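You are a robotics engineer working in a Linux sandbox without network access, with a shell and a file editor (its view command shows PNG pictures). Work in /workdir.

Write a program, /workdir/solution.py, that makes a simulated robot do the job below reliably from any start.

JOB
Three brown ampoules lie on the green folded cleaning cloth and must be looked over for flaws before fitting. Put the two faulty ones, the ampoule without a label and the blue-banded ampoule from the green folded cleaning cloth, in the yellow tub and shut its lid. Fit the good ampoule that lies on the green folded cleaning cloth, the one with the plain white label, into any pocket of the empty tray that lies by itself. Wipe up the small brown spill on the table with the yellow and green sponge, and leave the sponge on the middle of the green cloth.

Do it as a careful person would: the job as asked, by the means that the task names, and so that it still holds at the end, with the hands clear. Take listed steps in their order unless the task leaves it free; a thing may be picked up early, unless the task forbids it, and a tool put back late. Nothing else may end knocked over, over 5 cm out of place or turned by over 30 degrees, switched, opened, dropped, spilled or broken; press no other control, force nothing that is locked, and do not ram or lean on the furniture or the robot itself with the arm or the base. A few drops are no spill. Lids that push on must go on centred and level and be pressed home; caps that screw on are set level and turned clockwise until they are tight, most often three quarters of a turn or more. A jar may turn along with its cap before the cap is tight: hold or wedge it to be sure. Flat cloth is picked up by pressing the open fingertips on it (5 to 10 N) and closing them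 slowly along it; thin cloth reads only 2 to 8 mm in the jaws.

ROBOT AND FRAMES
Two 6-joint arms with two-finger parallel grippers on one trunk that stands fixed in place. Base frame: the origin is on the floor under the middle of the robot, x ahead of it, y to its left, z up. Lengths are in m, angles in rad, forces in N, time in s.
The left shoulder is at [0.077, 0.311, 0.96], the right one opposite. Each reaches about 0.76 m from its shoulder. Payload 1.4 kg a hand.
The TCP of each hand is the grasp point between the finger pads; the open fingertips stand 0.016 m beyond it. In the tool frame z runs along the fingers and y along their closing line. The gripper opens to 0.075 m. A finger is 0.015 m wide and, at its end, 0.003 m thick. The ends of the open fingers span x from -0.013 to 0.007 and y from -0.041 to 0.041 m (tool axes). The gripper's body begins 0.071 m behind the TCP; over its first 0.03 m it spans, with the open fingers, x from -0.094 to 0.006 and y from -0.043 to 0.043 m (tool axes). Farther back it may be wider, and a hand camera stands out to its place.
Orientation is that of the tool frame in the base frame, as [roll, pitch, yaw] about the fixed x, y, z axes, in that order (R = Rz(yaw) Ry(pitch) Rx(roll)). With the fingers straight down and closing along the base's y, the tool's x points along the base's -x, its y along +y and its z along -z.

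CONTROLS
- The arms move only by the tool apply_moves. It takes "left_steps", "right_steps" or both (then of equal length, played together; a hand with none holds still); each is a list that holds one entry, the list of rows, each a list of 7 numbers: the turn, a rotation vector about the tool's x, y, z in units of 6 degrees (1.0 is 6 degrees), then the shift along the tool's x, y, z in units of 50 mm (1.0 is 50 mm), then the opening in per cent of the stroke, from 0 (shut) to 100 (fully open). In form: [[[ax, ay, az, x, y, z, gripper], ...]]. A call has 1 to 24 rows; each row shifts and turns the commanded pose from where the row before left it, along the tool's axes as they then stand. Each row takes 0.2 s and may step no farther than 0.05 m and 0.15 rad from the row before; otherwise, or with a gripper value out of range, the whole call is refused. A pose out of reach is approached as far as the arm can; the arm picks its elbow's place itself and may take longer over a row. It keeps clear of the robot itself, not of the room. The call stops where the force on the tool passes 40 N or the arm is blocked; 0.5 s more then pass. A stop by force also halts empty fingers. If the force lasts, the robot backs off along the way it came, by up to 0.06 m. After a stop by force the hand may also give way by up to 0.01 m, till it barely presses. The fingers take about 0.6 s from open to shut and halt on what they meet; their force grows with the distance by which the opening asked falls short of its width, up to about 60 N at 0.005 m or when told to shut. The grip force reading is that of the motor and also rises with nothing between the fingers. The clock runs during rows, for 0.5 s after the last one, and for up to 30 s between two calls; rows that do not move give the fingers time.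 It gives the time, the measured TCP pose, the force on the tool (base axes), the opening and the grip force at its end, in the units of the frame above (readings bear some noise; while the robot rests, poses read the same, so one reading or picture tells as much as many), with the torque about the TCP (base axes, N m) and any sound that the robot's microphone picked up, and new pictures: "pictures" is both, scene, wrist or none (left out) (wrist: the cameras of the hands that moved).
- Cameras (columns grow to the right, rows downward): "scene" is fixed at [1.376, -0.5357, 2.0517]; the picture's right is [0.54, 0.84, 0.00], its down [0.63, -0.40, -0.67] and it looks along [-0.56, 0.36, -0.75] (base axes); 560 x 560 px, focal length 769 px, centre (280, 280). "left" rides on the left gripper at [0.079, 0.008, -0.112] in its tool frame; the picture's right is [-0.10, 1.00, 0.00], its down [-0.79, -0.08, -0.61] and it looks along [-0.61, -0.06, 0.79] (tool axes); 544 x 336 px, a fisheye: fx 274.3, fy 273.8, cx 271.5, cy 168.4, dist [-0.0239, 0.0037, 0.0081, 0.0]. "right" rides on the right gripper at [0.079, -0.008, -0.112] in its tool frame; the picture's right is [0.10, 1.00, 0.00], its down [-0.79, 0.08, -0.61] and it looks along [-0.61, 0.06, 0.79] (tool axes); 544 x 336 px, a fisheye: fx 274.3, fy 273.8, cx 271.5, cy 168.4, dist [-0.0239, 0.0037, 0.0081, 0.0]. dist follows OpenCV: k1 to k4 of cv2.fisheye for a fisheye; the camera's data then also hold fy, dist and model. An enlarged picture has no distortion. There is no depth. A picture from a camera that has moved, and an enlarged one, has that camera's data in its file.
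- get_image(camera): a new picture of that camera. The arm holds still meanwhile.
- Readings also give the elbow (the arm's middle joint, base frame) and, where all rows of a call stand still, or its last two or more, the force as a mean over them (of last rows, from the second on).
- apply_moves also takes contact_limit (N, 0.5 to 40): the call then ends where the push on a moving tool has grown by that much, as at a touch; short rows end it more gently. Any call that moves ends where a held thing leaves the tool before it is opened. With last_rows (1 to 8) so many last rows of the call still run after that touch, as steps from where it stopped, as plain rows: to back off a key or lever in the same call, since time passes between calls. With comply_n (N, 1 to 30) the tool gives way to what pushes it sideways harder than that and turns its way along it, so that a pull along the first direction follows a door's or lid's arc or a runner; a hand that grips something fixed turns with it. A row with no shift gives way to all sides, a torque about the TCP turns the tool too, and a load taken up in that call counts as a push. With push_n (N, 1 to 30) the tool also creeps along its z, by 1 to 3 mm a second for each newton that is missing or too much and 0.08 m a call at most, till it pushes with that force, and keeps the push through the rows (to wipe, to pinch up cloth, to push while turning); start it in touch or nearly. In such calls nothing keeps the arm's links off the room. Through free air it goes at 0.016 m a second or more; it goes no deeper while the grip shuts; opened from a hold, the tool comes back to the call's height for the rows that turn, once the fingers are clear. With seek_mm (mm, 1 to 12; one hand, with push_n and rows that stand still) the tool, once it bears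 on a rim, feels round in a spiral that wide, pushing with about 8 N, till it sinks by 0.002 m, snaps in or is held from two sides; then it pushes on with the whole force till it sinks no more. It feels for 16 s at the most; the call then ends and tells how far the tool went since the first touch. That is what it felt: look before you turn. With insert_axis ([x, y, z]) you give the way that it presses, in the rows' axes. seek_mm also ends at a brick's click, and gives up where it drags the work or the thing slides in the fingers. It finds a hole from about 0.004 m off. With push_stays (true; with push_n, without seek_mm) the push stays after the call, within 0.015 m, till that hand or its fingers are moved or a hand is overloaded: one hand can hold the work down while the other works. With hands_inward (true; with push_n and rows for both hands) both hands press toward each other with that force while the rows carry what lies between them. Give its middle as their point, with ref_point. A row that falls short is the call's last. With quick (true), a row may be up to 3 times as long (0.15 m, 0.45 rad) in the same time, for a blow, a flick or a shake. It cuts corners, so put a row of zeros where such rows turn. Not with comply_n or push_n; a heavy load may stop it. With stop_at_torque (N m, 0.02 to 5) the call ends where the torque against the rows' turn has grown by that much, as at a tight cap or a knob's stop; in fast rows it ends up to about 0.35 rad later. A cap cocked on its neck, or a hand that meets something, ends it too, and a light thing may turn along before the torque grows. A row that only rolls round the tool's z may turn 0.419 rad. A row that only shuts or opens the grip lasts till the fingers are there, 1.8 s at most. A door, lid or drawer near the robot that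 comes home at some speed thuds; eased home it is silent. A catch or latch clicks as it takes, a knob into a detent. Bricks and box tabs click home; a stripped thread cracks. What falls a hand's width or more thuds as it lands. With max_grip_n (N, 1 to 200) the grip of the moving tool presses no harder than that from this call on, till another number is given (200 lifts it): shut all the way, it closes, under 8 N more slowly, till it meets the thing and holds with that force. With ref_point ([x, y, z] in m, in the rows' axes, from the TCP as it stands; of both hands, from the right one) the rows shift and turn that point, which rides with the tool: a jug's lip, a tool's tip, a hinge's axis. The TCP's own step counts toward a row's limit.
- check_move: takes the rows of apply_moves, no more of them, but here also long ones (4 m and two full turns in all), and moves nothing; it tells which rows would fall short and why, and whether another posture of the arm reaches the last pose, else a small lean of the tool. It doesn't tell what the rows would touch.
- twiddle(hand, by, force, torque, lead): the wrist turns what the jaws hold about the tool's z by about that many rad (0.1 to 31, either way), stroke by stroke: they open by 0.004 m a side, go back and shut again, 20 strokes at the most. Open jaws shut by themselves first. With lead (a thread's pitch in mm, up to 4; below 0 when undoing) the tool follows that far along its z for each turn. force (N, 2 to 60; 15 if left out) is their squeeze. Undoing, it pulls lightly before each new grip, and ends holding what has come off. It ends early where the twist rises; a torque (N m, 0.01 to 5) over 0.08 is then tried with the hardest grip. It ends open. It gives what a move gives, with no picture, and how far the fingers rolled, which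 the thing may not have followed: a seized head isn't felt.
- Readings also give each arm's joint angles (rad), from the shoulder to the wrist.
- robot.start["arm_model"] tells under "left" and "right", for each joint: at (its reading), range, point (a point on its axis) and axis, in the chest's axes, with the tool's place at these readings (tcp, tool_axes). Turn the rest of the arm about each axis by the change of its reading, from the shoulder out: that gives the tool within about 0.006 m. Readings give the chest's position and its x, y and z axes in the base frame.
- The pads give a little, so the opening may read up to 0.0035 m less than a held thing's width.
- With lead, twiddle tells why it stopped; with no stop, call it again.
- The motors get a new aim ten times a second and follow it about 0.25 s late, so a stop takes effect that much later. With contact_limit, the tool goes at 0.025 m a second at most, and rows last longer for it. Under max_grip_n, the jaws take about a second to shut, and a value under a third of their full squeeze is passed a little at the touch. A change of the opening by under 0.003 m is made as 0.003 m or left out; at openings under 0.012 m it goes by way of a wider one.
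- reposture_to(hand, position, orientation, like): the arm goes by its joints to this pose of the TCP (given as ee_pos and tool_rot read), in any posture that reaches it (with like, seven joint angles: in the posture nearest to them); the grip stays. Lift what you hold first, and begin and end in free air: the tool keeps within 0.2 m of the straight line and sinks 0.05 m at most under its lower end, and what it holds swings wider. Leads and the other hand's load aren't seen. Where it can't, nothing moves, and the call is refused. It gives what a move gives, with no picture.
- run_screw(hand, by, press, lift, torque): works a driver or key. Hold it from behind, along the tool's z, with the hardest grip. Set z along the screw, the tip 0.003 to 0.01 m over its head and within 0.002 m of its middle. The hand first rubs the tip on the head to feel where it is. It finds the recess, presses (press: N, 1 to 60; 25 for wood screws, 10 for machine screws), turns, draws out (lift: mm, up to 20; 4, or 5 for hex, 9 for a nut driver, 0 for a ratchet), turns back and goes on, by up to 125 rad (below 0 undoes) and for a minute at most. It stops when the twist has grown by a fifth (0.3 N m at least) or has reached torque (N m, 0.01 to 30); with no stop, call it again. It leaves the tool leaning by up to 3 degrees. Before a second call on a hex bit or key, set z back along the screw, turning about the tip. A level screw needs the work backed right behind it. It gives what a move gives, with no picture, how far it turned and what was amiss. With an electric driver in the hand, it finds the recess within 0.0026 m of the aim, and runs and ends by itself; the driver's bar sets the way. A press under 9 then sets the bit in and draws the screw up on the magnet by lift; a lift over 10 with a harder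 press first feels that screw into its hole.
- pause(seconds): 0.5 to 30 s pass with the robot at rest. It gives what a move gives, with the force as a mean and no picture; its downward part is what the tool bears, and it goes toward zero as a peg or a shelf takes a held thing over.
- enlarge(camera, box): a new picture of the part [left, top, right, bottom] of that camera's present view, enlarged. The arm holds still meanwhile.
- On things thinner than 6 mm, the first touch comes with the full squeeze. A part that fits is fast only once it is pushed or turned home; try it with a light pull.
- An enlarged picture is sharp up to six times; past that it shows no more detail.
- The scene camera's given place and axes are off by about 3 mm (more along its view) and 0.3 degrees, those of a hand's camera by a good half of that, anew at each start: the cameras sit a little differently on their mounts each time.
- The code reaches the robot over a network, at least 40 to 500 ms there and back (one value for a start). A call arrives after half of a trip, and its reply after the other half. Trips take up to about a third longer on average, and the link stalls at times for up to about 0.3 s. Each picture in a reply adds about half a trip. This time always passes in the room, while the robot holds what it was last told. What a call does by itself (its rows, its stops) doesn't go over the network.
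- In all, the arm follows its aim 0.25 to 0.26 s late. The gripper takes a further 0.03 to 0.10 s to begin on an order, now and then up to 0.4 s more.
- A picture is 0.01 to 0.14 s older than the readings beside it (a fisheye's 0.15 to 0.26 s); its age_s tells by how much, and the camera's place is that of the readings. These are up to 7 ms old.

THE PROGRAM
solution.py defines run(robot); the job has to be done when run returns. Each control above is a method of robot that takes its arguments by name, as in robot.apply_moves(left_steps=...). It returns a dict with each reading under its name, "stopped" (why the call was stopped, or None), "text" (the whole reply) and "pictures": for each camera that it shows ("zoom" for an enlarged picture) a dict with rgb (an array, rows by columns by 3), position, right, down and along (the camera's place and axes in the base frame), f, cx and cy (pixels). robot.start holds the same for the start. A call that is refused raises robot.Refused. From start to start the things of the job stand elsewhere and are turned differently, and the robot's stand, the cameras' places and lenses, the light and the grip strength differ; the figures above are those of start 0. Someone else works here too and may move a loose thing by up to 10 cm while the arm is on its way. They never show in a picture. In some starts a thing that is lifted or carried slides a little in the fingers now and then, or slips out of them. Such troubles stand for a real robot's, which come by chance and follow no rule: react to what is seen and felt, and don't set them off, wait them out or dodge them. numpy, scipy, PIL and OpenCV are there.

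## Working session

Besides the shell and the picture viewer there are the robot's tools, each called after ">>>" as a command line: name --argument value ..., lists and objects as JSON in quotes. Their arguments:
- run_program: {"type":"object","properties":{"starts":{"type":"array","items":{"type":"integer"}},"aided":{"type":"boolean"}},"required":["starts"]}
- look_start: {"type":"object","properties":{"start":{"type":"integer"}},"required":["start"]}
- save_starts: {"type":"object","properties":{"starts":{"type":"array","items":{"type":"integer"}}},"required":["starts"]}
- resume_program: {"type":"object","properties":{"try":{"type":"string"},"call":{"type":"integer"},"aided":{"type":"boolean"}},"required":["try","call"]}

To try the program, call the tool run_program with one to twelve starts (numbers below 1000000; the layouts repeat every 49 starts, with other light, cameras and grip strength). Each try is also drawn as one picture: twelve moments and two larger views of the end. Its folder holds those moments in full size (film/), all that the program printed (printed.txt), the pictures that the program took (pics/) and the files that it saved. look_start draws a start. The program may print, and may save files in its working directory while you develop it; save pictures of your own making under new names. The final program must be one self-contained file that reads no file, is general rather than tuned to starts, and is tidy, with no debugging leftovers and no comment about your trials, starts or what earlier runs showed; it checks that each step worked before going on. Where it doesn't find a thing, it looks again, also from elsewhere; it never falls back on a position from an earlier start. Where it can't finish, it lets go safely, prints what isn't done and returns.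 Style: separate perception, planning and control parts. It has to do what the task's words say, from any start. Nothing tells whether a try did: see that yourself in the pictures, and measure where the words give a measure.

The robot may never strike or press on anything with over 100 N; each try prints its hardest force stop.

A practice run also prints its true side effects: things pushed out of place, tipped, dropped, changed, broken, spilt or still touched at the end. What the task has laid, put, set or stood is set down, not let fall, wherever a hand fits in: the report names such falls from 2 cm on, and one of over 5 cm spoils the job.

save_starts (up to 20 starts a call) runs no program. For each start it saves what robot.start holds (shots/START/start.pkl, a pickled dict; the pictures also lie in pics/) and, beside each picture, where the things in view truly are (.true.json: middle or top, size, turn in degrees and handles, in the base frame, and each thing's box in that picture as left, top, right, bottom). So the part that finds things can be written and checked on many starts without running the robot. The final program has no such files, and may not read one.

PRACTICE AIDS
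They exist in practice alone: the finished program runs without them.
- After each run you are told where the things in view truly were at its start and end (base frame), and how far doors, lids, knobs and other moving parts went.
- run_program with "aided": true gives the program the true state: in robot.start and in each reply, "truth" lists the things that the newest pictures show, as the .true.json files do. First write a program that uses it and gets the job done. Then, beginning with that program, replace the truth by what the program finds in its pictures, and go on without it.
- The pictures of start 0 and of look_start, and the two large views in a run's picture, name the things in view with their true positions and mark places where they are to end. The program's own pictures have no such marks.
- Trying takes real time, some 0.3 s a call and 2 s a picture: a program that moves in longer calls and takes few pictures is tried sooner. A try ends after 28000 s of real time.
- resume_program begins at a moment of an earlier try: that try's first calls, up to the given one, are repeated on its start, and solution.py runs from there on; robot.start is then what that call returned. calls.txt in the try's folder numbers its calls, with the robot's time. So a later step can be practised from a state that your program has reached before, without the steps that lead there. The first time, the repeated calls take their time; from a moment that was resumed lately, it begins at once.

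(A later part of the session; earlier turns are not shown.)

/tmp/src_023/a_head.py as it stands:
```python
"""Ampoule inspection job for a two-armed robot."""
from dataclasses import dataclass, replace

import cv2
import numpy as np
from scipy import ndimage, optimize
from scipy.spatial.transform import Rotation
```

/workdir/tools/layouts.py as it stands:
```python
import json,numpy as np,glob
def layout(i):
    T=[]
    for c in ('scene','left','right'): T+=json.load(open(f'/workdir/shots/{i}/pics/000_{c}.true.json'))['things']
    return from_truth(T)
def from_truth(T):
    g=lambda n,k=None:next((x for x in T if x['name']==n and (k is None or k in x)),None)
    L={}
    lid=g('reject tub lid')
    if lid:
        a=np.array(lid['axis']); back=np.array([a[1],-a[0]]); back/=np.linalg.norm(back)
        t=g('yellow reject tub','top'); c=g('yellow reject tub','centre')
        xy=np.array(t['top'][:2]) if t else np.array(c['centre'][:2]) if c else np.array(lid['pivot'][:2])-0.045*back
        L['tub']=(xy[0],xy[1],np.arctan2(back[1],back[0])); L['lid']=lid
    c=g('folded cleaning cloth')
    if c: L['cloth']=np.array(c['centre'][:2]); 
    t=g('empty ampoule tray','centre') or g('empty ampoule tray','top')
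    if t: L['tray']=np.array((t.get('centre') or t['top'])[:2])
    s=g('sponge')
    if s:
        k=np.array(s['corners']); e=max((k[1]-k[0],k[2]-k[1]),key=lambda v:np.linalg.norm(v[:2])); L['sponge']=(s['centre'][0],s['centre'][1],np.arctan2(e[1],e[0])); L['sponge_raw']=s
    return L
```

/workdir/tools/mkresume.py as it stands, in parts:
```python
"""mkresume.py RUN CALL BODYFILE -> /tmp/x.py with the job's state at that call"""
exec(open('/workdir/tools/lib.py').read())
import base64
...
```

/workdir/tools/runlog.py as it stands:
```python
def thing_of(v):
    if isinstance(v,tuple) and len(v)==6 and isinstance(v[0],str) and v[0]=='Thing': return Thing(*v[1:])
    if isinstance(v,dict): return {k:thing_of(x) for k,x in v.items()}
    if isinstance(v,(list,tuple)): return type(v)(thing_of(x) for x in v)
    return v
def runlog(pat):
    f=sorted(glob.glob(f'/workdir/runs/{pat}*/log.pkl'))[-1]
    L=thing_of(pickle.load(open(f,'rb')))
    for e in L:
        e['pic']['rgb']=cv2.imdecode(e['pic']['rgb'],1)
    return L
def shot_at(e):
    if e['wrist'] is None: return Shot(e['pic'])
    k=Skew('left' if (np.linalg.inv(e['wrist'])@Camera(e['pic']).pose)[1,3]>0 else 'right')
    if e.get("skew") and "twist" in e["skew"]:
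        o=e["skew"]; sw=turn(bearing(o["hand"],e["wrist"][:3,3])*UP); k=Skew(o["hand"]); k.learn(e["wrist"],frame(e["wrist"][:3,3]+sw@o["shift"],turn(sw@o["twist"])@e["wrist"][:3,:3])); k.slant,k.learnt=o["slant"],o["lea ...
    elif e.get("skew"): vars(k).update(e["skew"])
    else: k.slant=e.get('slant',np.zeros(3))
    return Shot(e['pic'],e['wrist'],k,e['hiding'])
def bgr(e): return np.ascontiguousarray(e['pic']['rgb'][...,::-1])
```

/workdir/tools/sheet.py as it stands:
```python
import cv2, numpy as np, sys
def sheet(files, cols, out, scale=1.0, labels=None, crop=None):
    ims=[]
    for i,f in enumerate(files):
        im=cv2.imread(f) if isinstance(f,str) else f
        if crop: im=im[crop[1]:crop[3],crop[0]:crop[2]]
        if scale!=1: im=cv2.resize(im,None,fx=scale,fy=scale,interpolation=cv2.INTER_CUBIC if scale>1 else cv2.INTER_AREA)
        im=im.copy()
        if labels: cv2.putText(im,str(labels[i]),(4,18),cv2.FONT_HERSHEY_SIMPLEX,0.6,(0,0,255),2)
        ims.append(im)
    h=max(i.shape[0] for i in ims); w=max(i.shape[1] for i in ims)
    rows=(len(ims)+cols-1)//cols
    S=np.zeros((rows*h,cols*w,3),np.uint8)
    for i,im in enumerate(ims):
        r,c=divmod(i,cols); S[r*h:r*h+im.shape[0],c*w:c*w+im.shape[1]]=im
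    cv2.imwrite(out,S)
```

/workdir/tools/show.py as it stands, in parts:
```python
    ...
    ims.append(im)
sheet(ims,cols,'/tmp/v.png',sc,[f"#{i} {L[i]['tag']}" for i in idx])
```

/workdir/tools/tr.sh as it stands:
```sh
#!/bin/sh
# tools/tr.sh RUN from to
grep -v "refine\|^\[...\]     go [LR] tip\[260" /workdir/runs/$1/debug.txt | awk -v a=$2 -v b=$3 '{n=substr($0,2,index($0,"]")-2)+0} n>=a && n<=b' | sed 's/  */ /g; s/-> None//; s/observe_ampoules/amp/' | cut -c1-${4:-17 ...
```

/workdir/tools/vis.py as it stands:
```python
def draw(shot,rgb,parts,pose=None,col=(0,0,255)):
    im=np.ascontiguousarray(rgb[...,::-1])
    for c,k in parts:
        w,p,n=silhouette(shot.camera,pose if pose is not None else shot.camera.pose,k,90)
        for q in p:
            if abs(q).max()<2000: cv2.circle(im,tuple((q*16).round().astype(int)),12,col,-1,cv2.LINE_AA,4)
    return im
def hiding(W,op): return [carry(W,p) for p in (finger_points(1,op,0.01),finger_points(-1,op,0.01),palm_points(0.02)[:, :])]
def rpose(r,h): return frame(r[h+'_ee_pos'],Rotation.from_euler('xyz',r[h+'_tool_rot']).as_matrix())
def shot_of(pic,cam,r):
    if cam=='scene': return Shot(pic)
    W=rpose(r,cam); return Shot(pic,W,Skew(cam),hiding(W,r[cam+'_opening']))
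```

```bash
cd /workdir; n=$(grep "SLIP plain" runs/033_start1001/debug.txt | sed 's/\[ *\([0-9]*\)\].*/\1/'); tools/tr.sh 033_start1001 $n $((n+42)) 190; echo; n=$(grep "SLIP plain" runs/033_start1002/debug.txt | sed 's/\[ *\([0-9]*\)\].*/\1/'); tools/tr.sh 033_start1002 $n $((n+16)) 190; echo;  n=$(grep "SLIP blue" runs/033_start1006/debug.txt | sed 's/\[ *\([0-9]*\)\].*/\1/'); tools/tr.sh 033_start1006 $n $((n+30)) 190
```

```text
[157] opening (0.021, 0.0)
[157] PRINT SLIP plain tip[448, 54, 772] t11
[158] PRINT trouble: the ampoule slipped from the fingers
[158] > recover 
[159] > fit_good_ampoule 
[159] > find_ampoule plain
[160] go L tip[427, 69, 818] t7  [-4.6, 3.9, -3.3]
[162] sight #28 -> {cloth[494, 159, 720] y0, tray[444, -39, 720] y-1} 
[163] amp #29 plain -> True {ampoule[456, 70, 725] y0}
[163] > inspect L tray
[164] go L tip[416, -14, 815] t7  [3.9, -3.6, 4.7]
[166] sight #30 -> {spill[437, -212, 720] y0, tub[629, -55, 720] y-179 lid3, tray[440, -38, 720] y-0} 
[166] > pick L plain
[167] grip L 0.032  0.032 tip[420, -18, 817] t7
[168] go L tip[450, 70, 782] t6  [1.2, -2.1, -2.3]
[170] sight #31 -> {cloth[490, 158, 720] y0, tray[444, -37, 720] y-0} 
[171] amp #32 plain -> True {ampoule[456, 72, 725] y1}
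[176] lower L tip[453, 72, 733] t6 0.033 -> True tip[455, 72, 741] t6 F[-5.9, 3.1, 8.0]
[178] grip L 0 15  0.0 tip[454, 77, 742] t6
[179] grip L 0.032  0.032 tip[456, 74, 741] t6
[181] PRINT trouble: the grip missed the ampoule
[181] > recover 
[182] > fit_good_ampoule 
[182] > find_ampoule plain
[183] go L tip[433, 86, 818] t7  [-0.9, -1.3, 2.4]
[185] sight #33 -> {cloth[493, 155, 720] y-7, tray[444, -39, 720] y-1} 
[186] amp #34 plain -> True {ampoule[456, 45, 725] y-0}
[186] > find_ampoule plain
[187] go L tip[433, 60, 818] t7  [3.1, -3.2, 5.3]
[189] sight #35 -> {cloth[493, 155, 720] y0, tray[443, -39, 720] y-1} 
[190] amp #36 plain -> True {ampoule[455, 46, 725] y-0}
[190] > find_ampoule plain
[191] go L tip[432, 60, 818] t7  [1.1, 0.3, -2.6]
[193] sight #37 -> {cloth[493, 155, 720] y0, tray[444, -38, 720] y-0} 
[194] amp #38 plain -> True {ampoule[454, 47, 725] y-0}
[194] PRINT trouble: no arm can take it there
[194] > recover 
[195] > fit_good_ampoule 
[195] > find_ampoule plain
[196] go L tip[432, 61, 818] t7  [-0.2, -0.9, -2.2]
[198] sight #39 -> {cloth[495, 155, 720] y0, tray[443, -39, 720] y-1} 
[199] amp #40 plain -> True {ampoule[456, 46, 725] y-0}
[199] > find_ampoule plain

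[146] opening (0.021, 0.0)
[146] PRINT SLIP plain tip[399, 22, 788] t13
[147] PRINT trouble: the ampoule slipped from the fingers
[147] > recover 
[148] > fit_good_ampoule 
[148] > find_ampoule plain
[149] go L tip[381, 39, 818] t7  [-0.6, 0.0, -3.8]
[151] sight #27 -> {cloth[433, 127, 720] y0, tray[383, -80, 720] y-1} 
[152] amp #28 plain -> False {}
[153] go L tip[328, 14, 895] t7  [-0.6, -1.3, 2.2]
[155] sight #29 -> {cloth[433, 123, 720] y0, tray[386, -79, 720] y-1} 
[156] amp #30 plain -> False {}
[156] > inspect L cloth
[157] go L tip[375, 151, 878] t7  [-2.7, 3.0, -0.6]
[159] sight #31 -> {cloth[430, 132, 720] y0} 
[160] go L tip[391, 150, 844] t7  [-1.0, 1.3, -0.4]
[162] sight #32 -> {cloth[432, 123, 720] y0, tray[382, -79, 720] y-0} 

[ 75] opening (0.021, 0.075)
[ 75] PRINT SLIP blue tip[484, 115, 810] t25
[ 76] PRINT trouble: the ampoule slipped from the fingers
[ 76] > recover 
[ 77] > discard blue
[ 77] > find_ampoule blue
[ 78] go L tip[468, 123, 818] t7  [2.0, -0.3, -2.8]
[ 80] sight #18 -> {spill[337, -159, 720] y0, tub[587, -87, 720] y-14 lid118, tray[340, 12, 720] y-0} 
[ 81] amp #19 blue -> False {ampoule[399, 165, 745] y-0}
[ 82] go L tip[423, 85, 895] t7  [-2.7, 1.9, -0.1]
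[ 84] sight #20 -> {cloth[395, 210, 720] y0} 
[ 85] amp #21 blue -> True {ampoule[399, 164, 745] y-1, ampoule[542, -19, 725] y22}
[ 85] > find_ampoule blue
[ 86] go L tip[258, 469, 993] t5  [-0.7, -2.4, 1.9]
[ 87] go R tip[481, -54, 860] t13  [-0.9, 0.8, 1.8]
[ 89] sight #22 -> {tub[585, -93, 720] y-16 lid119, sponge[596, -236, 720] y-3} 
[ 90] amp #23 blue -> False {ampoule[399, 164, 745] y-1}
[ 91] go R tip[497, -97, 886] t13  [2.3, -0.5, 4.2]
[ 93] sight #24 -> {tub[585, -95, 720] y-15 lid119, tray[339, 4, 720] y-1} 
[ 94] amp #25 blue -> True {ampoule[399, 164, 745] y-1, ampoule[540, -34, 725] y19}
[ 94] > find_ampoule blue
[ 95] go R tip[478, -68, 860] t13  [-1.0, -1.9, -2.1]
[ 97] sight #26 -> {tub[584, -92, 720] y-15 lid120, sponge[595, -235, 720] y-3} 
[ 98] amp #27 blue -> False {ampoule[399, 164, 745] y-1}
[ 99] go R tip[493, -111, 886] t13  [0.1, 2.0, 4.0]
[101] sight #28 -> {tub[585, -95, 720] y-15 lid119, tray[339, 4, 720] y-1} 
[102] amp #29 blue -> False {ampoule[399, 164, 745] y-1}
[102] > inspect L cloth
[103] go R tip[239, -473, 994] t2  [-1.9, 0.8, 1.3]
[104] go L tip[333, 227, 878] t7  [0.1, -0.0, -0.7]
```

```bash
cd /workdir; n=$(grep "SLIP plain" runs/033_start1002/debug.txt | sed 's/\[ *\([0-9]*\)\].*/\1/'); tools/tr.sh 033_start1002 $((n+17)) $((n+50)) 150 | grep -v " go "; cat > /tmp/multi.py <<'E'
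exec(open('/workdir/tools/lib.py').read())
# multi.py cols height run:idx ...
cols,h=int(sys.argv[1]),int(sys.argv[2]); ims=[]; logs={}
for a in sys.argv[3:]:
    r,i=a.split(':'); logs[r]=logs.get(r) or runlog(r); im=bgr(logs[r][int(i)])
    im=cv2.resize(im,None,fx=h/im.shape[0],fy=h/im.shape[0],interpolation=cv2.INTER_AREA); cv2.putText(im,a[-9:],(3,15),0,0.5,(0,0,255),2); ims.append(im)
rows=[np.hstack(ims[i:i+cols]) for i in range(0,len(ims),cols)]; w=max(r.shape[1] for r in rows)
cv2.imwrite('/tmp/v.png',np.vstack([np.pad(r,((0,0),(0,w-r.shape[1]),(0,0))) for r in rows]))
E
python3 /tmp/multi.py 4 380 033_start1001:29 033_start1001:32 033_start1001:34 033_start1002:28 033_start1002:30 033_start1006:21 033_start1006:23 033_start1006:25
```

```text
[163] amp #33 plain -> False {}
[166] sight #34 -> {} 
[167] amp #35 plain -> True {ampoule[397, -5, 727] y-4}
[167] > inspect L tray
[170] sight #36 -> {spill[375, -243, 720] y0, tub[533, -134, 720] y-14 lid3, tray[384, -81, 720] y-0} 
[170] > pick L plain
[171] grip L 0.021  0.0209 tip[358, -53, 808] t7
[174] sight #37 -> {cloth[432, 122, 720] y0, spill[383, -244, 720] y0, tray[385, -79, 720] y-0} 
[175] sight #38 -> {tray[384, -79, 720] y-0} 
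[176] amp #39 plain -> True {ampoule[397, -1, 725] y-5}
[176] PRINT trouble: no grasp on the ampoule is within reach
[176] > recover 
[177] > fit_good_ampoule 
[177] > find_ampoule plain
[181] sight #40 -> {tub[527, -130, 720] y-14 lid-1, tray[381, -66, 720] y-1} 
[182] amp #41 plain -> True {ampoule[393, -3, 727] y1}
[182] > inspect L tray
[186] sight #42 -> {tub[532, -133, 720] y-12 lid-1, tray[384, -80, 720] y-0} 
[186] > pick L plain
[187] grip L 0.021  0.0209 tip[356, -42, 816] t7
[190] sight #43 -> {cloth[430, 120, 720] y0, spill[384, -245, 720] y0, tub[533, -133, 720] y-13 lid1, tray[384, -79, 720] y-1} 
[191] sight #44 -> {tray[383, -79, 720] y-0} 
[192] amp #45 plain -> True {ampoule[397, -1, 725] y-5}
[192] PRINT trouble: no grasp on the ampoule is within reach
[192] > recover 
[193] > fit_good_ampoule 
[193] > find_ampoule plain
```

View /tmp/v.png

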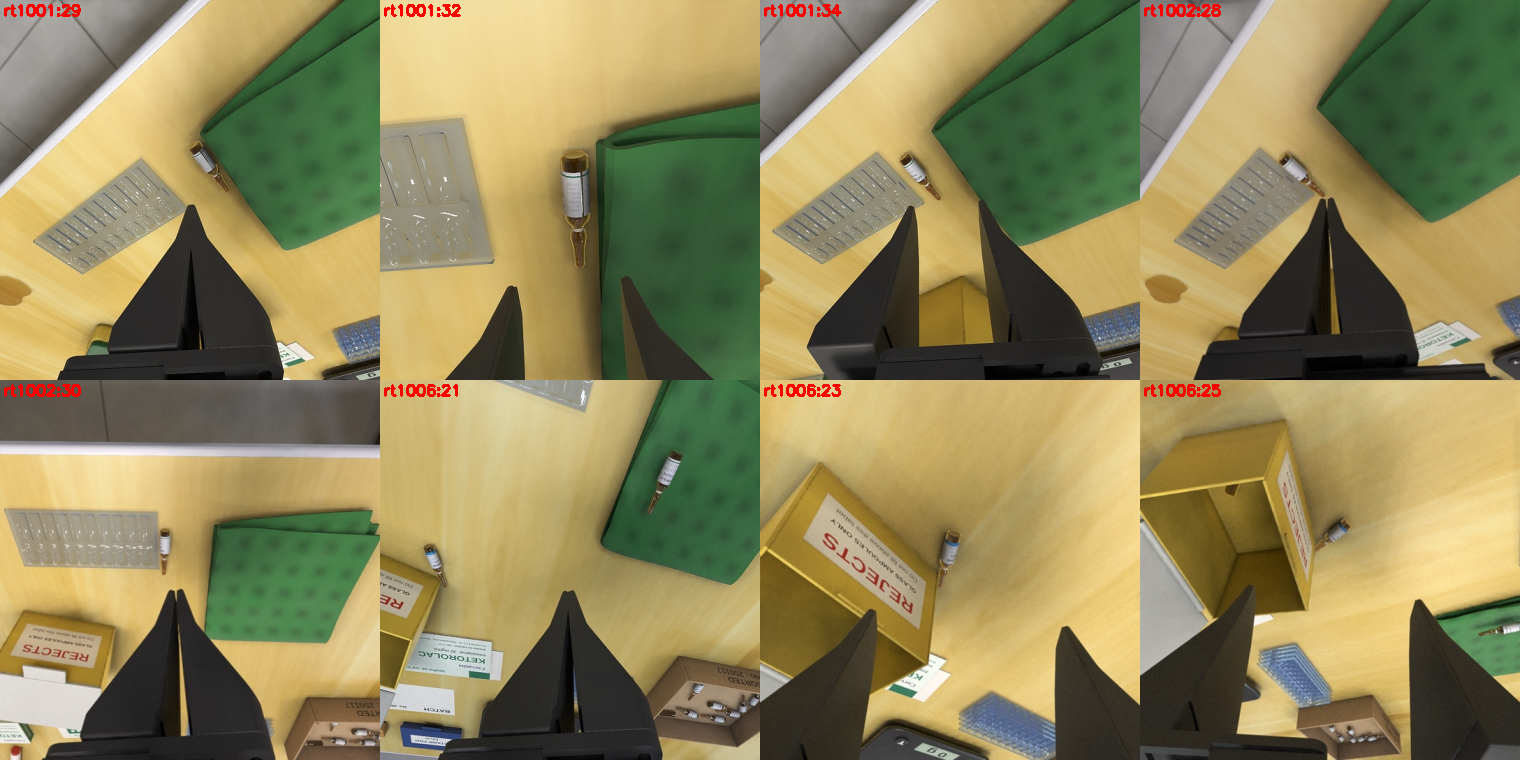

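```bash
cd /workdir && wc -l src/*.py && cat src/a_head.py src/e_planning.py
```

```text
     9 src/a_head.py
   161 src/b1_geometry.py
    97 src/b2_shapes.py
   128 src/c_camera.py
   289 src/d_finding.py
   157 src/d_world.py
   380 src/e_planning.py
   158 src/f_control.py
   576 src/g_job.py
  1955 total
"""Ampoule inspection job for a two-armed robot."""
from dataclasses import dataclass, replace
from functools import cache

import cv2
import numpy as np
from scipy import ndimage, optimize
from scipy.spatial.transform import Rotation



# =============================================================================
# Planning: reach, clearance and routes
# =============================================================================

JAWS = {"ampoule": 0.032, "sponge": STROKE}        # opening for the approach
TUB_JAWS, DRAG_JAWS, NARROW_JAWS = 0.019, 0.02, 0.021
HOVER = 0.055
EASY_TILT, MOST_TILT = 30, 42                      # of the fingers in a grasp, in degrees
ROOMY = 0.032                                      # clearance kept on the way between places
HEEL = 0.0239                                      # from an ampoule's middle to the edge of its foot
HEEL_ENTRY = -0.0218                               # where along a pocket that edge goes in
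WIPE_PATH = np.array([[0, 1.8], [0, -1], [1, -1], [1, 1], [-1, 1], [-1, -1], [0, -1], [0, 1], [0, -1], [0, 1],
                      [0, 0]]) * [0.014, 0.034]    # about the spill's middle; it starts on dry wood


@dataclass(frozen=True)
class Plan:
    """Key poses of an action. `held` is the pose, in the tool's axes, that a grasped thing will have."""
    cost: float = np.inf
    poses: np.ndarray = None
    held: np.ndarray = None

    def __bool__(self):
        return bool(np.isfinite(self.cost))


def cost_of(plan):
    return plan.cost


def boxes_of(thing):
    """A thing as boxes: (pose, half sizes)."""
    def box(half, low, high, x=0.0, y=0.0, parent=np.eye(4)):
        return thing.pose @ parent @ frame([x, y, (low + high) / 2]), np.array([*half, (high - low) / 2])

    if thing.kind == "tub":
        (x, y), wall, lid = TUB_HALF, TUB_WALL / 2, lid_frame(thing.lid)
        return ([box((wall, y), 0, TUB_HEIGHT, x=side * (x - wall)) for side in (1, -1)]
                + [box((x, wall), 0, TUB_HEIGHT, y=side * (y - wall)) for side in (1, -1)]
                + [box((length / 2, half_width), 0, LID_THICKNESS, x=length / 2, parent=lid)
                   for length, half_width in ((LID_LENGTH, LID_HALF_WIDTH), (TAB_LENGTH, TAB_HALF_WIDTH))])
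    sizes = {"cloth": (CLOTH_HALF, 0, CLOTH_HEIGHT), "sponge": (SPONGE_HALF, 0, SPONGE_HEIGHT),
             "tray": (TRAY_HALF, 0, TRAY_HEIGHT), "ampoule": ((0.025, AMPOULE_RADIUS), -AMPOULE_RADIUS, AMPOULE_RADIUS)}
    return [box(*sizes[thing.kind])] if thing.kind in sizes else []


def box_gap(points, pose, half):
    """Signed distances of points from a box."""
    axes, middle = pose[:3, :3].astype(points.dtype), pose[:3, 3] @ pose[:3, :3]
    x, y, z = (np.abs(points @ axes[:, k] - float(middle[k])) - float(half[k]) for k in range(3))
    outside = np.sqrt(np.maximum(x, 0) ** 2 + np.maximum(y, 0) ** 2 + np.maximum(z, 0) ** 2)
    return outside + np.minimum(np.maximum(np.maximum(x, y), z), 0)


def skin_of(kind):
    """Points on a thing that can be carried, in its own axes."""
    if kind == "sponge":
        return np.vstack([rim_of(SPONGE_HALF, z, 0.015) for z in (0, SPONGE_HEIGHT)])
    return revolved([(-0.025, 0.005), (-0.012, 0.005), (0.0, 0.005), (0.012, 0.003), (0.025, 0.002)], 4)


def hull_of(opening, kind=None, held=None):
    """The hand and its load as rows of x, y, z (tool axes), radius, and 1 for the parts that do the touching."""
    def balls(points, radius, front=0):
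        points = np.asarray(points, float)
        doubt = 0.05 * np.linalg.norm(points - TIP_IN_TOOL, axis=1) * (1 - front)     # the tilt is never exact
        return np.column_stack([points, radius + doubt, np.full(len(points), front)])

    rows = [balls(finger_points(side, opening, 0.01), 0.0, 1) for side in (1, -1)]
    rows += [balls(palm_points(0.025), 0.002), balls(lattice([-0.044], [0], [-0.11, -0.14, -0.166]), 0.031),
             balls(lattice([-0.086], [-0.02, 0.02], [-0.098]), 0.014),
             balls(lattice(span(-0.01, 0.06, 0.018), [0], [-0.117]), 0.014), balls([HOUSING_IN_TOOL], HOUSING_RADIUS - 0.003)]
    if kind:
        rows.append(balls(carry(held, skin_of(kind)), 0.0, 1))
    return np.vstack(rows)


class Planner:
    """Plans for one arm, among the things as they are known."""

    BEAM = frame([0.035, 0.0, 0.807]), np.array([0.12, 0.44, 0.022])       # the arms stand on it
    FURNITURE = [("table", frame([0.72, 0.0, TABLE_Z - 0.1]), np.array([0.48, 1.0, 0.1])), ("beam", *BEAM),
                 ("shoulders", frame([0.03, 0.0, 0.9]), np.array([0.08, 0.35, 0.08]))]
    CLUTTER = 0.012         # extra height above the table for all but the fingers and their load

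    def __init__(self, skew, things):
        self.hand, self.skew, self.things = skew.hand, skew, things
        self.boxes = self.FURNITURE + [(name, *box) for name, thing in things.items() for box in boxes_of(thing)]

    def without(self, name):
        return Planner(self.skew, {key: thing for key, thing in self.things.items() if key != name})

    def strain(self, poses):
        """A cost for nearing the joints' limits; infinite out of reach."""
        margin = joint_margin(self.skew.joints(poses))
        return np.where(margin < 0, np.inf, 12 * np.maximum(0.3 - margin, 0) ** 2)

    def gaps(self, points):
        """For each box, its name and the points' signed distances from it."""
        points = points.astype(np.float32)
        return ((name, box_gap(points, pose, half)) for name, pose, half in self.boxes)

    def clearance(self, poses, hull, touching=()):
        """The arm's least distance from anything; fingers and load may meet what `touching` names."""
        flat = poses.reshape(-1, 4, 4)
        elbow, knuckle, across, _ = arm_links(self.hand, solve_arm(self.hand, flat))
        arm = np.stack([knuckle, 0.7 * knuckle + 0.3 * elbow, carry(flat, WRIST_IN_TOOL) - 0.055 * across], axis=1)
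        radius, front = np.append(hull[:, 3], [0.05, 0.045, 0.045]), np.append(hull[:, 4], [0, 0, 0])
        housing = carry(self.skew.reading(flat), HOUSING_IN_TOOL)      # the robot shuns its beam by its own readings
        least = box_gap(housing, *self.BEAM) - HOUSING_RADIUS
        for name, gap in self.gaps(np.concatenate([carry(flat, hull[:, :3]), arm], axis=1)):
            allowance = radius + self.CLUTTER * (1 - front) * (name == "table") - front * (name in touching)
            least = np.minimum(least, (gap - allowance.astype(np.float32)).min(axis=1))
        return least.reshape(poses.shape[:-2])

    def cheapest(self, poses, costs, hull, wanted, touching=(), least=0.004):
        """Of candidates (each a row of key poses), the index and the full cost of the best."""
        costs = costs + self.strain(poses).max(axis=1)
        chosen, best = 0, np.inf
        for batch in np.array_split(np.argsort(costs), len(costs) // 40 + 1):
            if costs[batch[0]] >= best:
                break
            gap = self.clearance(poses[batch], hull, touching).min(axis=1)
            total = costs[batch] + np.where(gap < least, np.inf, 4 * np.maximum(1 - gap / wanted, 0) ** 2)
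            if total.min() < best:
                chosen, best = batch[total.argmin()], total.min()
        return chosen, best

    def best_of(self, poses, *demands, **options):
        chosen, cost = self.cheapest(poses, *demands, **options)
        return Plan(cost, poses[chosen])

    def sweep(self, start, goal, step):
        """Poses from start (left out) to goal with every joint turning evenly."""
        first, last = self.skew.joints(start), self.skew.joints(goal)
        distance, angle = gap_between(start, goal)
        count = int(np.ceil(max(1.15 * distance / step, angle / 0.11, np.abs(last - first).max() / 0.13, 1)))
        joints = first + np.arange(1, count + 1)[:, None] / count * (last - first)
        return self.skew.true_pose(arm_links(self.hand, joints)[3])

    def ways_out(self, pose):
        """A pose, and the poses within reach that lie higher, back along the fingers or closer to the robot."""
        inward = -heading(bearing(self.hand, pose[:3, 3]) + np.array([0, 0.9, -0.9]))
        backs = np.vstack([np.outer([0, -0.035, -0.08], pose[:3, 2]), 0.05 * inward, 0.11 * inward])
        shifts = np.concatenate([backs + rise * UP for rise in (0, 0.025, 0.055, 0.1, 0.15, 0.2)])[1:]
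        ways = frame(pose[:3, 3] + shifts, pose[:3, :3])
        return np.concatenate([[pose], ways[np.isfinite(self.strain(ways))]])

    def route(self, start, goal, hull, step):
        """The shortest way that draws out, swings over and goes in with room to spare; None if there is none."""
        ends = np.array([start, goal])
        end_gaps = self.clearance(ends, hull)

        def lack_along(first, path):
            """By how much a path comes closer to things than it should; infinite where it may touch them."""
            dense = np.concatenate([path, (path + np.concatenate([[first], path[:-1]])) / 2])
            away = np.linalg.norm(tip_of(dense)[:, None] - tip_of(ends), axis=-1)
            gap = self.clearance(dense, hull)
            lack = np.max(np.minimum(ROOMY, (end_gaps + 0.25 * away).min(axis=1)) - gap)
            return lack if gap.min() > min(0.004, end_gaps.min() - 0.002) else np.inf

        outs, overs = ways = self.ways_out(start), self.ways_out(goal)
        leg_lack = cache(lambda end, way: way and lack_along(ends[end], line_between(ends[end], ways[end][way], step)))
        out_length, in_length = (np.linalg.norm(tip_of(way) - tip_of(way[0]), axis=1) for way in ways)
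        lengths = 1.2 * (out_length[:, None] + in_length) + np.linalg.norm(tip_of(outs)[:, None] - tip_of(overs), axis=-1)
        best, least_lack = None, 0.7 * ROOMY
        for out, over in zip(*np.unravel_index(np.argsort(lengths, axis=None), lengths.shape)):
            lack = max(leg_lack(0, out), leg_lack(1, over))
            if lack < least_lack - 0.001:
                swing = self.sweep(outs[out], overs[over], step)
                lack = max(lack, lack_along(outs[out], swing))
            if lack < least_lack - 0.001:
                best, least_lack = np.concatenate([line_between(start, outs[out], step)[:None if out else 0], swing,
                                                   line_between(overs[over], goal, step)[:None if over else 0]]), lack
                if lack < 0.002:
                    break
        return best


# =============================================================================
# Planning: the poses for each action
# =============================================================================

def raised(poses, *heights):
    """For each pose, a row of key poses at these heights above it."""
    return np.stack([shifted(poses, np.multiply.outer(height, UP)) for height in heights], axis=-3)


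def plan_view(planner, point, distance, hull, target=None, yaw=None, aside=False):
    """A pose from which the hand's camera looks down on a point, past the fingers and past other things.

    With `aside` the point appears beside a bulky load.
    """
    ahead = bearing(planner.hand, point)
    turns, tilts, scales, sides = lattice(np.radians(np.arange(-90, 91, 15)), np.radians(np.arange(-5, 56, 6)),
                                          [1, 1.25], [-0.6, 0.6] if aside else [0]).T
    lens, aim = np.array([0.079, 0, -0.112]), unit(np.array([-0.42, 0, 0.91]) + sides[:, None] * [0, 1, 0])
    rotations = tool_rotation(ahead + turns, tilts)
    poses = frame(point - np.einsum("nij,nj->ni", rotations, lens + distance * scales[:, None] * aim), rotations)
    sight = point + np.linspace(0.1, 0.8, 12)[:, None, None] * (carry(poses, lens) - point)
    hidden = sum(ramp(-gap.min(axis=0), -0.035, 0) for name, gap in planner.gaps(sight) if name == "tub" != target)
    costs = 2 * np.abs(tilts - 0.1) + np.abs(wrap(ahead + turns - (ahead if yaw is None else yaw))) + scales + hidden
    return planner.best_of(poses[:, None], costs, hull, 0.045, least=0.02)


def grasp_choices(name, thing, most_tilt):
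    """Ways to grip a thing: tool poses, the thing's pose in the hand once the jaws have aligned it, and costs."""
    tilts = span(0 if name == "plain" else 6, most_tilt, 6)
    if thing.kind == "ampoule":             # the foot of the good one has to stick out far enough for its pocket
        flip, twist, tilt, lean, along = lattice([0, 180], span(-30, 30, 10), tilts, [-8, 0, 8],
                                                 [-0.003 if name == "plain" else -0.009]).T
        height, costs = -0.0037, np.abs(tilt - 8) / 25 + (twist / 18) ** 2 + (lean / 8) ** 2
        costs += (np.maximum(tilt - 18, 0) / 12) ** 2                  # the camera's view of it gets too flat
    else:
        flip, twist, tilt, lean, along = lattice([0, 180], span(-12, 12, 6), tilts, span(-8, 8, 4), span(-0.02, 0.02, 0.01)).T
        height = 0.007 + 0.0003 * np.abs(lean)
        costs = np.abs(tilt - 18) / 30 + (twist / 9) ** 2 + (lean / 7) ** 2 + (along / 0.018) ** 2
    flip, twist, tilt, lean = np.radians([flip, twist, tilt, lean])
    points = carry(thing.pose, np.stack(np.broadcast_arrays(along, 0.0, height), axis=-1))
    aligned = tool_pose(points, tool_rotation(thing.yaw + flip, tilt))
    return tool_pose(points, tool_rotation(thing.yaw + flip + twist, tilt, lean)), np.linalg.inv(aligned) @ thing.pose, costs


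def jaws_for(things, name):
    """The opening in which to approach a thing: narrow for an ampoule on the tray or next to another one."""
    thing = things[name]
    crowded = any(np.linalg.norm(things[label].position - thing.position) < 0.04 for label in things.keys() & LABELS - {name})
    return NARROW_JAWS if name in LABELS and (crowded or thing.ground == "plastic") else JAWS[thing.kind]


def any_purpose(planner, held):
    return 0.0


def plan_grasp(planner, name, purpose, most_tilt=MOST_TILT):
    """The grasp that is best together with what follows; `purpose(planner, held)` is the cost of that."""
    thing = planner.things[name]
    poses, helds, costs = grasp_choices(name, thing, most_tilt)
    keys, hull = raised(poses, HOVER / 2, HOVER / 2, 0), hull_of(jaws_for(planner.things, name))
    keys[:, 0] = shifted(keys[:, 0], -0.6 * HOVER * poses[:, :3, 2])
    touching = ("table", "cloth", name, *LABELS) + ("tray", "tub") * (thing.ground == "plastic")
    later = planner.without(name)
    floor = costs + planner.strain(keys).max(axis=1)
    rough = np.column_stack([helds[:, 0, 0] / 0.02, helds[:, 2, 0] / 0.02, helds[:, 0, 3] / 0.006]).round()
    groups = np.unique(rough, axis=0, return_inverse=True)[1].ravel()
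    best = Plan()
    for group in sorted(set(groups), key=lambda g: floor[groups == g].min()):
        members = np.flatnonzero(groups == group)
        if floor[members].min() >= best.cost - 0.2:
            break
        chosen, cost = planner.cheapest(keys[members], costs[members], hull, 0.015, touching)
        if cost < best.cost:
            held = helds[members[chosen]]
            best = min(best, Plan(cost + purpose(later, held), keys[members[chosen]], held), key=cost_of)
    return best


def plan_drag(planner):
    """Poses above the sponge, with the fingertips on its top, and where they have drawn it toward the arm."""
    sponge, best = planner.things["sponge"], Plan()
    ahead = bearing(planner.hand, sponge.position)
    for way, swing, tilt in np.radians(lattice(span(-45, 45, 15), [-30, 0, 30], span(15, 55, 10))):
        outward = heading(ahead + way)                  # pressed nearer than this, the sponge rolls over
        on = tool_pose(sponge.position + SPONGE_HEIGHT * UP + 0.017 * outward, tool_rotation(ahead + swing, tilt))
        poses = np.array([[shifted(on, 0.04 * UP), *(shifted(on, -pull * outward) for pull in (0, length / 2, length))]
                          for length in (0.09, 0.06)])
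        hull = hull_of(DRAG_JAWS, "sponge", np.linalg.inv(on) @ sponge.pose)
        costs = abs(way) + abs(swing) + tilt + np.array([0, 0.6])
        best = min(best, planner.without("sponge").best_of(poses, costs, hull, 0.02, ("table",)), key=cost_of)
    return best


def plan_tub_release(planner, held):
    """Poses above the tub and as deep inside it as the hand fits with its ampoule."""
    tub, hull = planner.things["tub"], hull_of(TUB_JAWS, "ampoule", held)
    turns, tilts, leans, depths = lattice(np.radians(span(-75, 75, 15)), np.radians(span(0, 80, 10)),
                                          np.radians([-20, 0, 20]), span(-0.015, 0.069, 0.012)).T
    rotations = tool_rotation(bearing(planner.hand, tub.position) + turns - tub.yaw, tilts, leans)
    points = (hull[:, :3] - TIP_IN_TOOL) @ np.swapaxes(rotations, 1, 2)
    inside = (points[..., 2] - depths[:, None] < 0.008) & (hull[:, 4] > 0)
    inside[:, -len(skin_of("ampoule")):] = True
    room = np.subtract(TUB_HALF, TUB_WALL)
    low = -room - np.where(inside[..., None], points[..., :2], np.inf).min(axis=1)
    high = room - np.where(inside[..., None], points[..., :2], -np.inf).max(axis=1)
    spare, middle = (high - low) / 2, (high + low) / 2
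    toward = unit((SHOULDER_AXIS[planner.hand] - tub.position) @ tub.pose[:3, :2])
    places = np.concatenate([middle + share * np.maximum(spare - 0.012, 0) * np.clip(2 * toward, -1, 1) for share in (0, 1)])
    rotations, depths, lowest = (np.concatenate([values] * 2) for values in (rotations, depths, points[..., 2][:, hull[:, 4] > 0].min(axis=1)))
    poses = tub.pose @ tool_pose(np.column_stack([places, TUB_HEIGHT - depths]), rotations)
    fall = TUB_HEIGHT - depths + lowest - TUB_WALL
    costs = np.tile(np.where(spare.min(axis=1) < 0.008, np.inf, np.abs(leans) + 0.3 * np.abs(turns)), 2)
    costs = costs + np.maximum(fall - 0.02, 0) / 0.025 + np.where(fall < 0.01, np.inf, 0) + np.repeat([0, 0.3], len(turns))
    rise = np.maximum(depths - lowest + 0.022, 0)
    return planner.best_of(raised(poses, rise, rise / 2, 0 * rise), costs, hull, 0.014)


def plan_lid_push(planner, goal):
    """Shut fingertips that come in behind the lid and lead it round its hinge to the angle `goal`."""
    tub, hull = planner.things["tub"], hull_of(0.0)
    yaws, tilts, leans = lattice(np.radians(span(-100, 100, 12.5)), np.radians(span(0, 80, 10)), np.radians(span(-60, 60, 20))).T
    rotations = tool_rotation(bearing(planner.hand, tub.position) + yaws, tilts, leans)
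    index, out, aside = lattice(np.arange(len(yaws)), [0.054, 0.068], [-0.034, -0.017, 0, 0.017, 0.034]).T
    index, fingers = index.astype(int), hull[hull[:, 4] > 0, :3] - TIP_IN_TOOL

    def pushing(angle, chosen, gap=0.0):
        """Poses that just touch the lid at an angle, and how far the touch is from being square."""
        lid = tub.pose @ lid_frame(angle)
        x, y, z = np.moveaxis(fingers @ np.swapaxes(rotations[index[chosen]], 1, 2) @ lid[:3, :3], -1, 0)
        on_lid = (x + out[chosen, None] < TAB_LENGTH) & (np.abs(y + aside[chosen, None]) < LID_HALF_WIDTH + 0.004)
        on_lid &= (x + out[chosen, None] < LID_LENGTH + 0.004) | (np.abs(y + aside[chosen, None]) < TAB_HALF_WIDTH + 0.008)
        lead = np.where(on_lid, -z, 0)
        tips = np.column_stack([out[chosen], aside[chosen], LID_THICKNESS + lead.max(axis=1) + gap])
        return tool_pose(carry(lid, tips), rotations[index[chosen]]), (lead / (np.hypot(x, y) + 0.012)).max(axis=1)

    usable = np.flatnonzero(np.isfinite(planner.strain(
        tool_pose(carry(tub.pose @ lid_frame(tub.lid), np.column_stack([out, aside, 0 * out])), rotations[index]))))
    if not len(usable):
        return Plan()
    behind = pushing(tub.lid, usable, 0.018)[0]
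    arc, slips = zip(*(pushing(angle, usable) for angle in np.linspace(tub.lid, goal, 4)))
    poses = np.stack([shifted(behind, -0.045 * behind[:, :3, 2]), behind, *arc], axis=1)
    costs = 6 * np.max(slips, axis=0) ** 2 + (aside[usable] / 0.04) ** 2 + (0.068 - out[usable]) / 0.03
    costs += (0.4 * np.abs(yaws) + 0.5 * np.abs(leans) + (1.5 if goal == 0 else 0.3) * tilts)[index[usable]]
    swung = Planner(planner.skew, {**planner.things, "tub": replace(tub, lid=0.0)})
    order = np.argsort(costs + planner.strain(poses).max(axis=1))[:600]
    entry = planner.clearance(poses[order, :2], hull).min(axis=1)
    costs = costs[order] + np.where(entry < 0.008, np.inf, 4 * np.maximum(1 - entry / 0.016, 0) ** 2)
    chosen, cost = swung.cheapest(poses[order, 2:5], costs + planner.strain(poses[order]).max(axis=1), hull, 0.015)
    best = usable[order[chosen:chosen + 1]]
    arc = [pushing(angle, best)[0][0] for angle in span(tub.lid, goal, 0.12)]
    return Plan(cost, np.array([*poses[order[chosen], :2], *arc]))


def heel_of(pose):
    """The lowest point of an ampoule that slopes down toward its foot."""
    axis = pose[:3, 0]
    return pose[:3, 3] - HEEL * axis - 0.005 * unit(UP - axis[2] * axis)


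def seat_pose(tray, heel, slope):
    """An ampoule that slopes down along the pockets, with its lowest point at `heel` in the tray's axes."""
    pose = frame(np.zeros(3), turn([0, -slope, 0]))
    return tray.pose @ shifted(pose, heel - heel_of(pose))


def choose_pocket(planner, held):
    """The pocket and the ampoule's slope that the arm serves most easily, and the cost of that."""
    if held[0, 0] > 0:                      # the foot has to point at the camera
        return None, None, np.inf
    pockets, slopes = lattice(POCKETS, np.radians([22, 19, 16])).T
    poses = np.array([seat_pose(planner.things["tray"], [HEEL_ENTRY - 0.002, pocket, 0.004], slope)
                      for pocket, slope in zip(pockets, slopes)]) @ np.linalg.inv(held)
    costs = (pockets / 0.06) ** 2 + 25 * (slopes.max() - slopes)
    chosen, cost = planner.cheapest(raised(poses, 0.03, 0), costs, hull_of(0.016, "ampoule", held), 0.015, ("table", "tray"))
    return pockets[chosen], slopes[chosen], cost


def plan_wipe(planner, held):
    """A pose above the start of the sponge's way over the spill, then the corners of that way."""
    spill, turns = planner.things["spill"], np.radians(span(-105, 105, 15))
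    yaws = bearing(planner.hand, spill.position) + turns + np.pi * (held[0, 0] > 0)
    way = np.array([[*WIPE_PATH[0], 0.035], *np.pad(WIPE_PATH, ((0, 0), (0, 1)))])
    middles = frame(spill.position, turn(yaws[:, None] * UP))[:, None]
    keys = np.concatenate([middles @ frame(way * [1, side, 1]) for side in (1, -1)]) @ np.linalg.inv(held)
    return planner.best_of(keys, np.tile(0.4 * np.abs(turns), 2), hull_of(0.04, "sponge", held), 0.02, ("table",))


def plan_laying(planner, kind, held, places, yaw=None):
    """Poses above and at the first-rate one of `places` (rows of x, y, z, cost), the thing turned near `yaw`."""
    index, yaws, slopes = lattice(np.arange(len(places)), np.radians(np.arange(0, 360, 15)), np.radians([-10, -5, 0, 5, 10])).T
    places = np.asarray(places)[index.astype(int)]
    rotations = turn(yaws[:, None] * UP) @ turn(slopes[:, None] * [0, 1, 0])
    lift = 0.04 * np.abs(slopes) if kind == "sponge" else AMPOULE_RADIUS + 0.02 * np.abs(slopes)
    poses = frame(places[:, :3] + lift[:, None] * UP, rotations) @ np.linalg.inv(held)
    costs = places[:, 3] + 6 * np.abs(slopes) + 0.3 * np.abs(planner.skew.joints(poses)[:, 5])
    if yaw is not None:
        costs += 2 * np.abs(wrap(yaws - yaw, SYMMETRY[kind]))
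    return planner.best_of(raised(poses, 0.035, 0), costs, hull_of(JAWS[kind], kind, held), 0.02, ("table", "cloth"))
```

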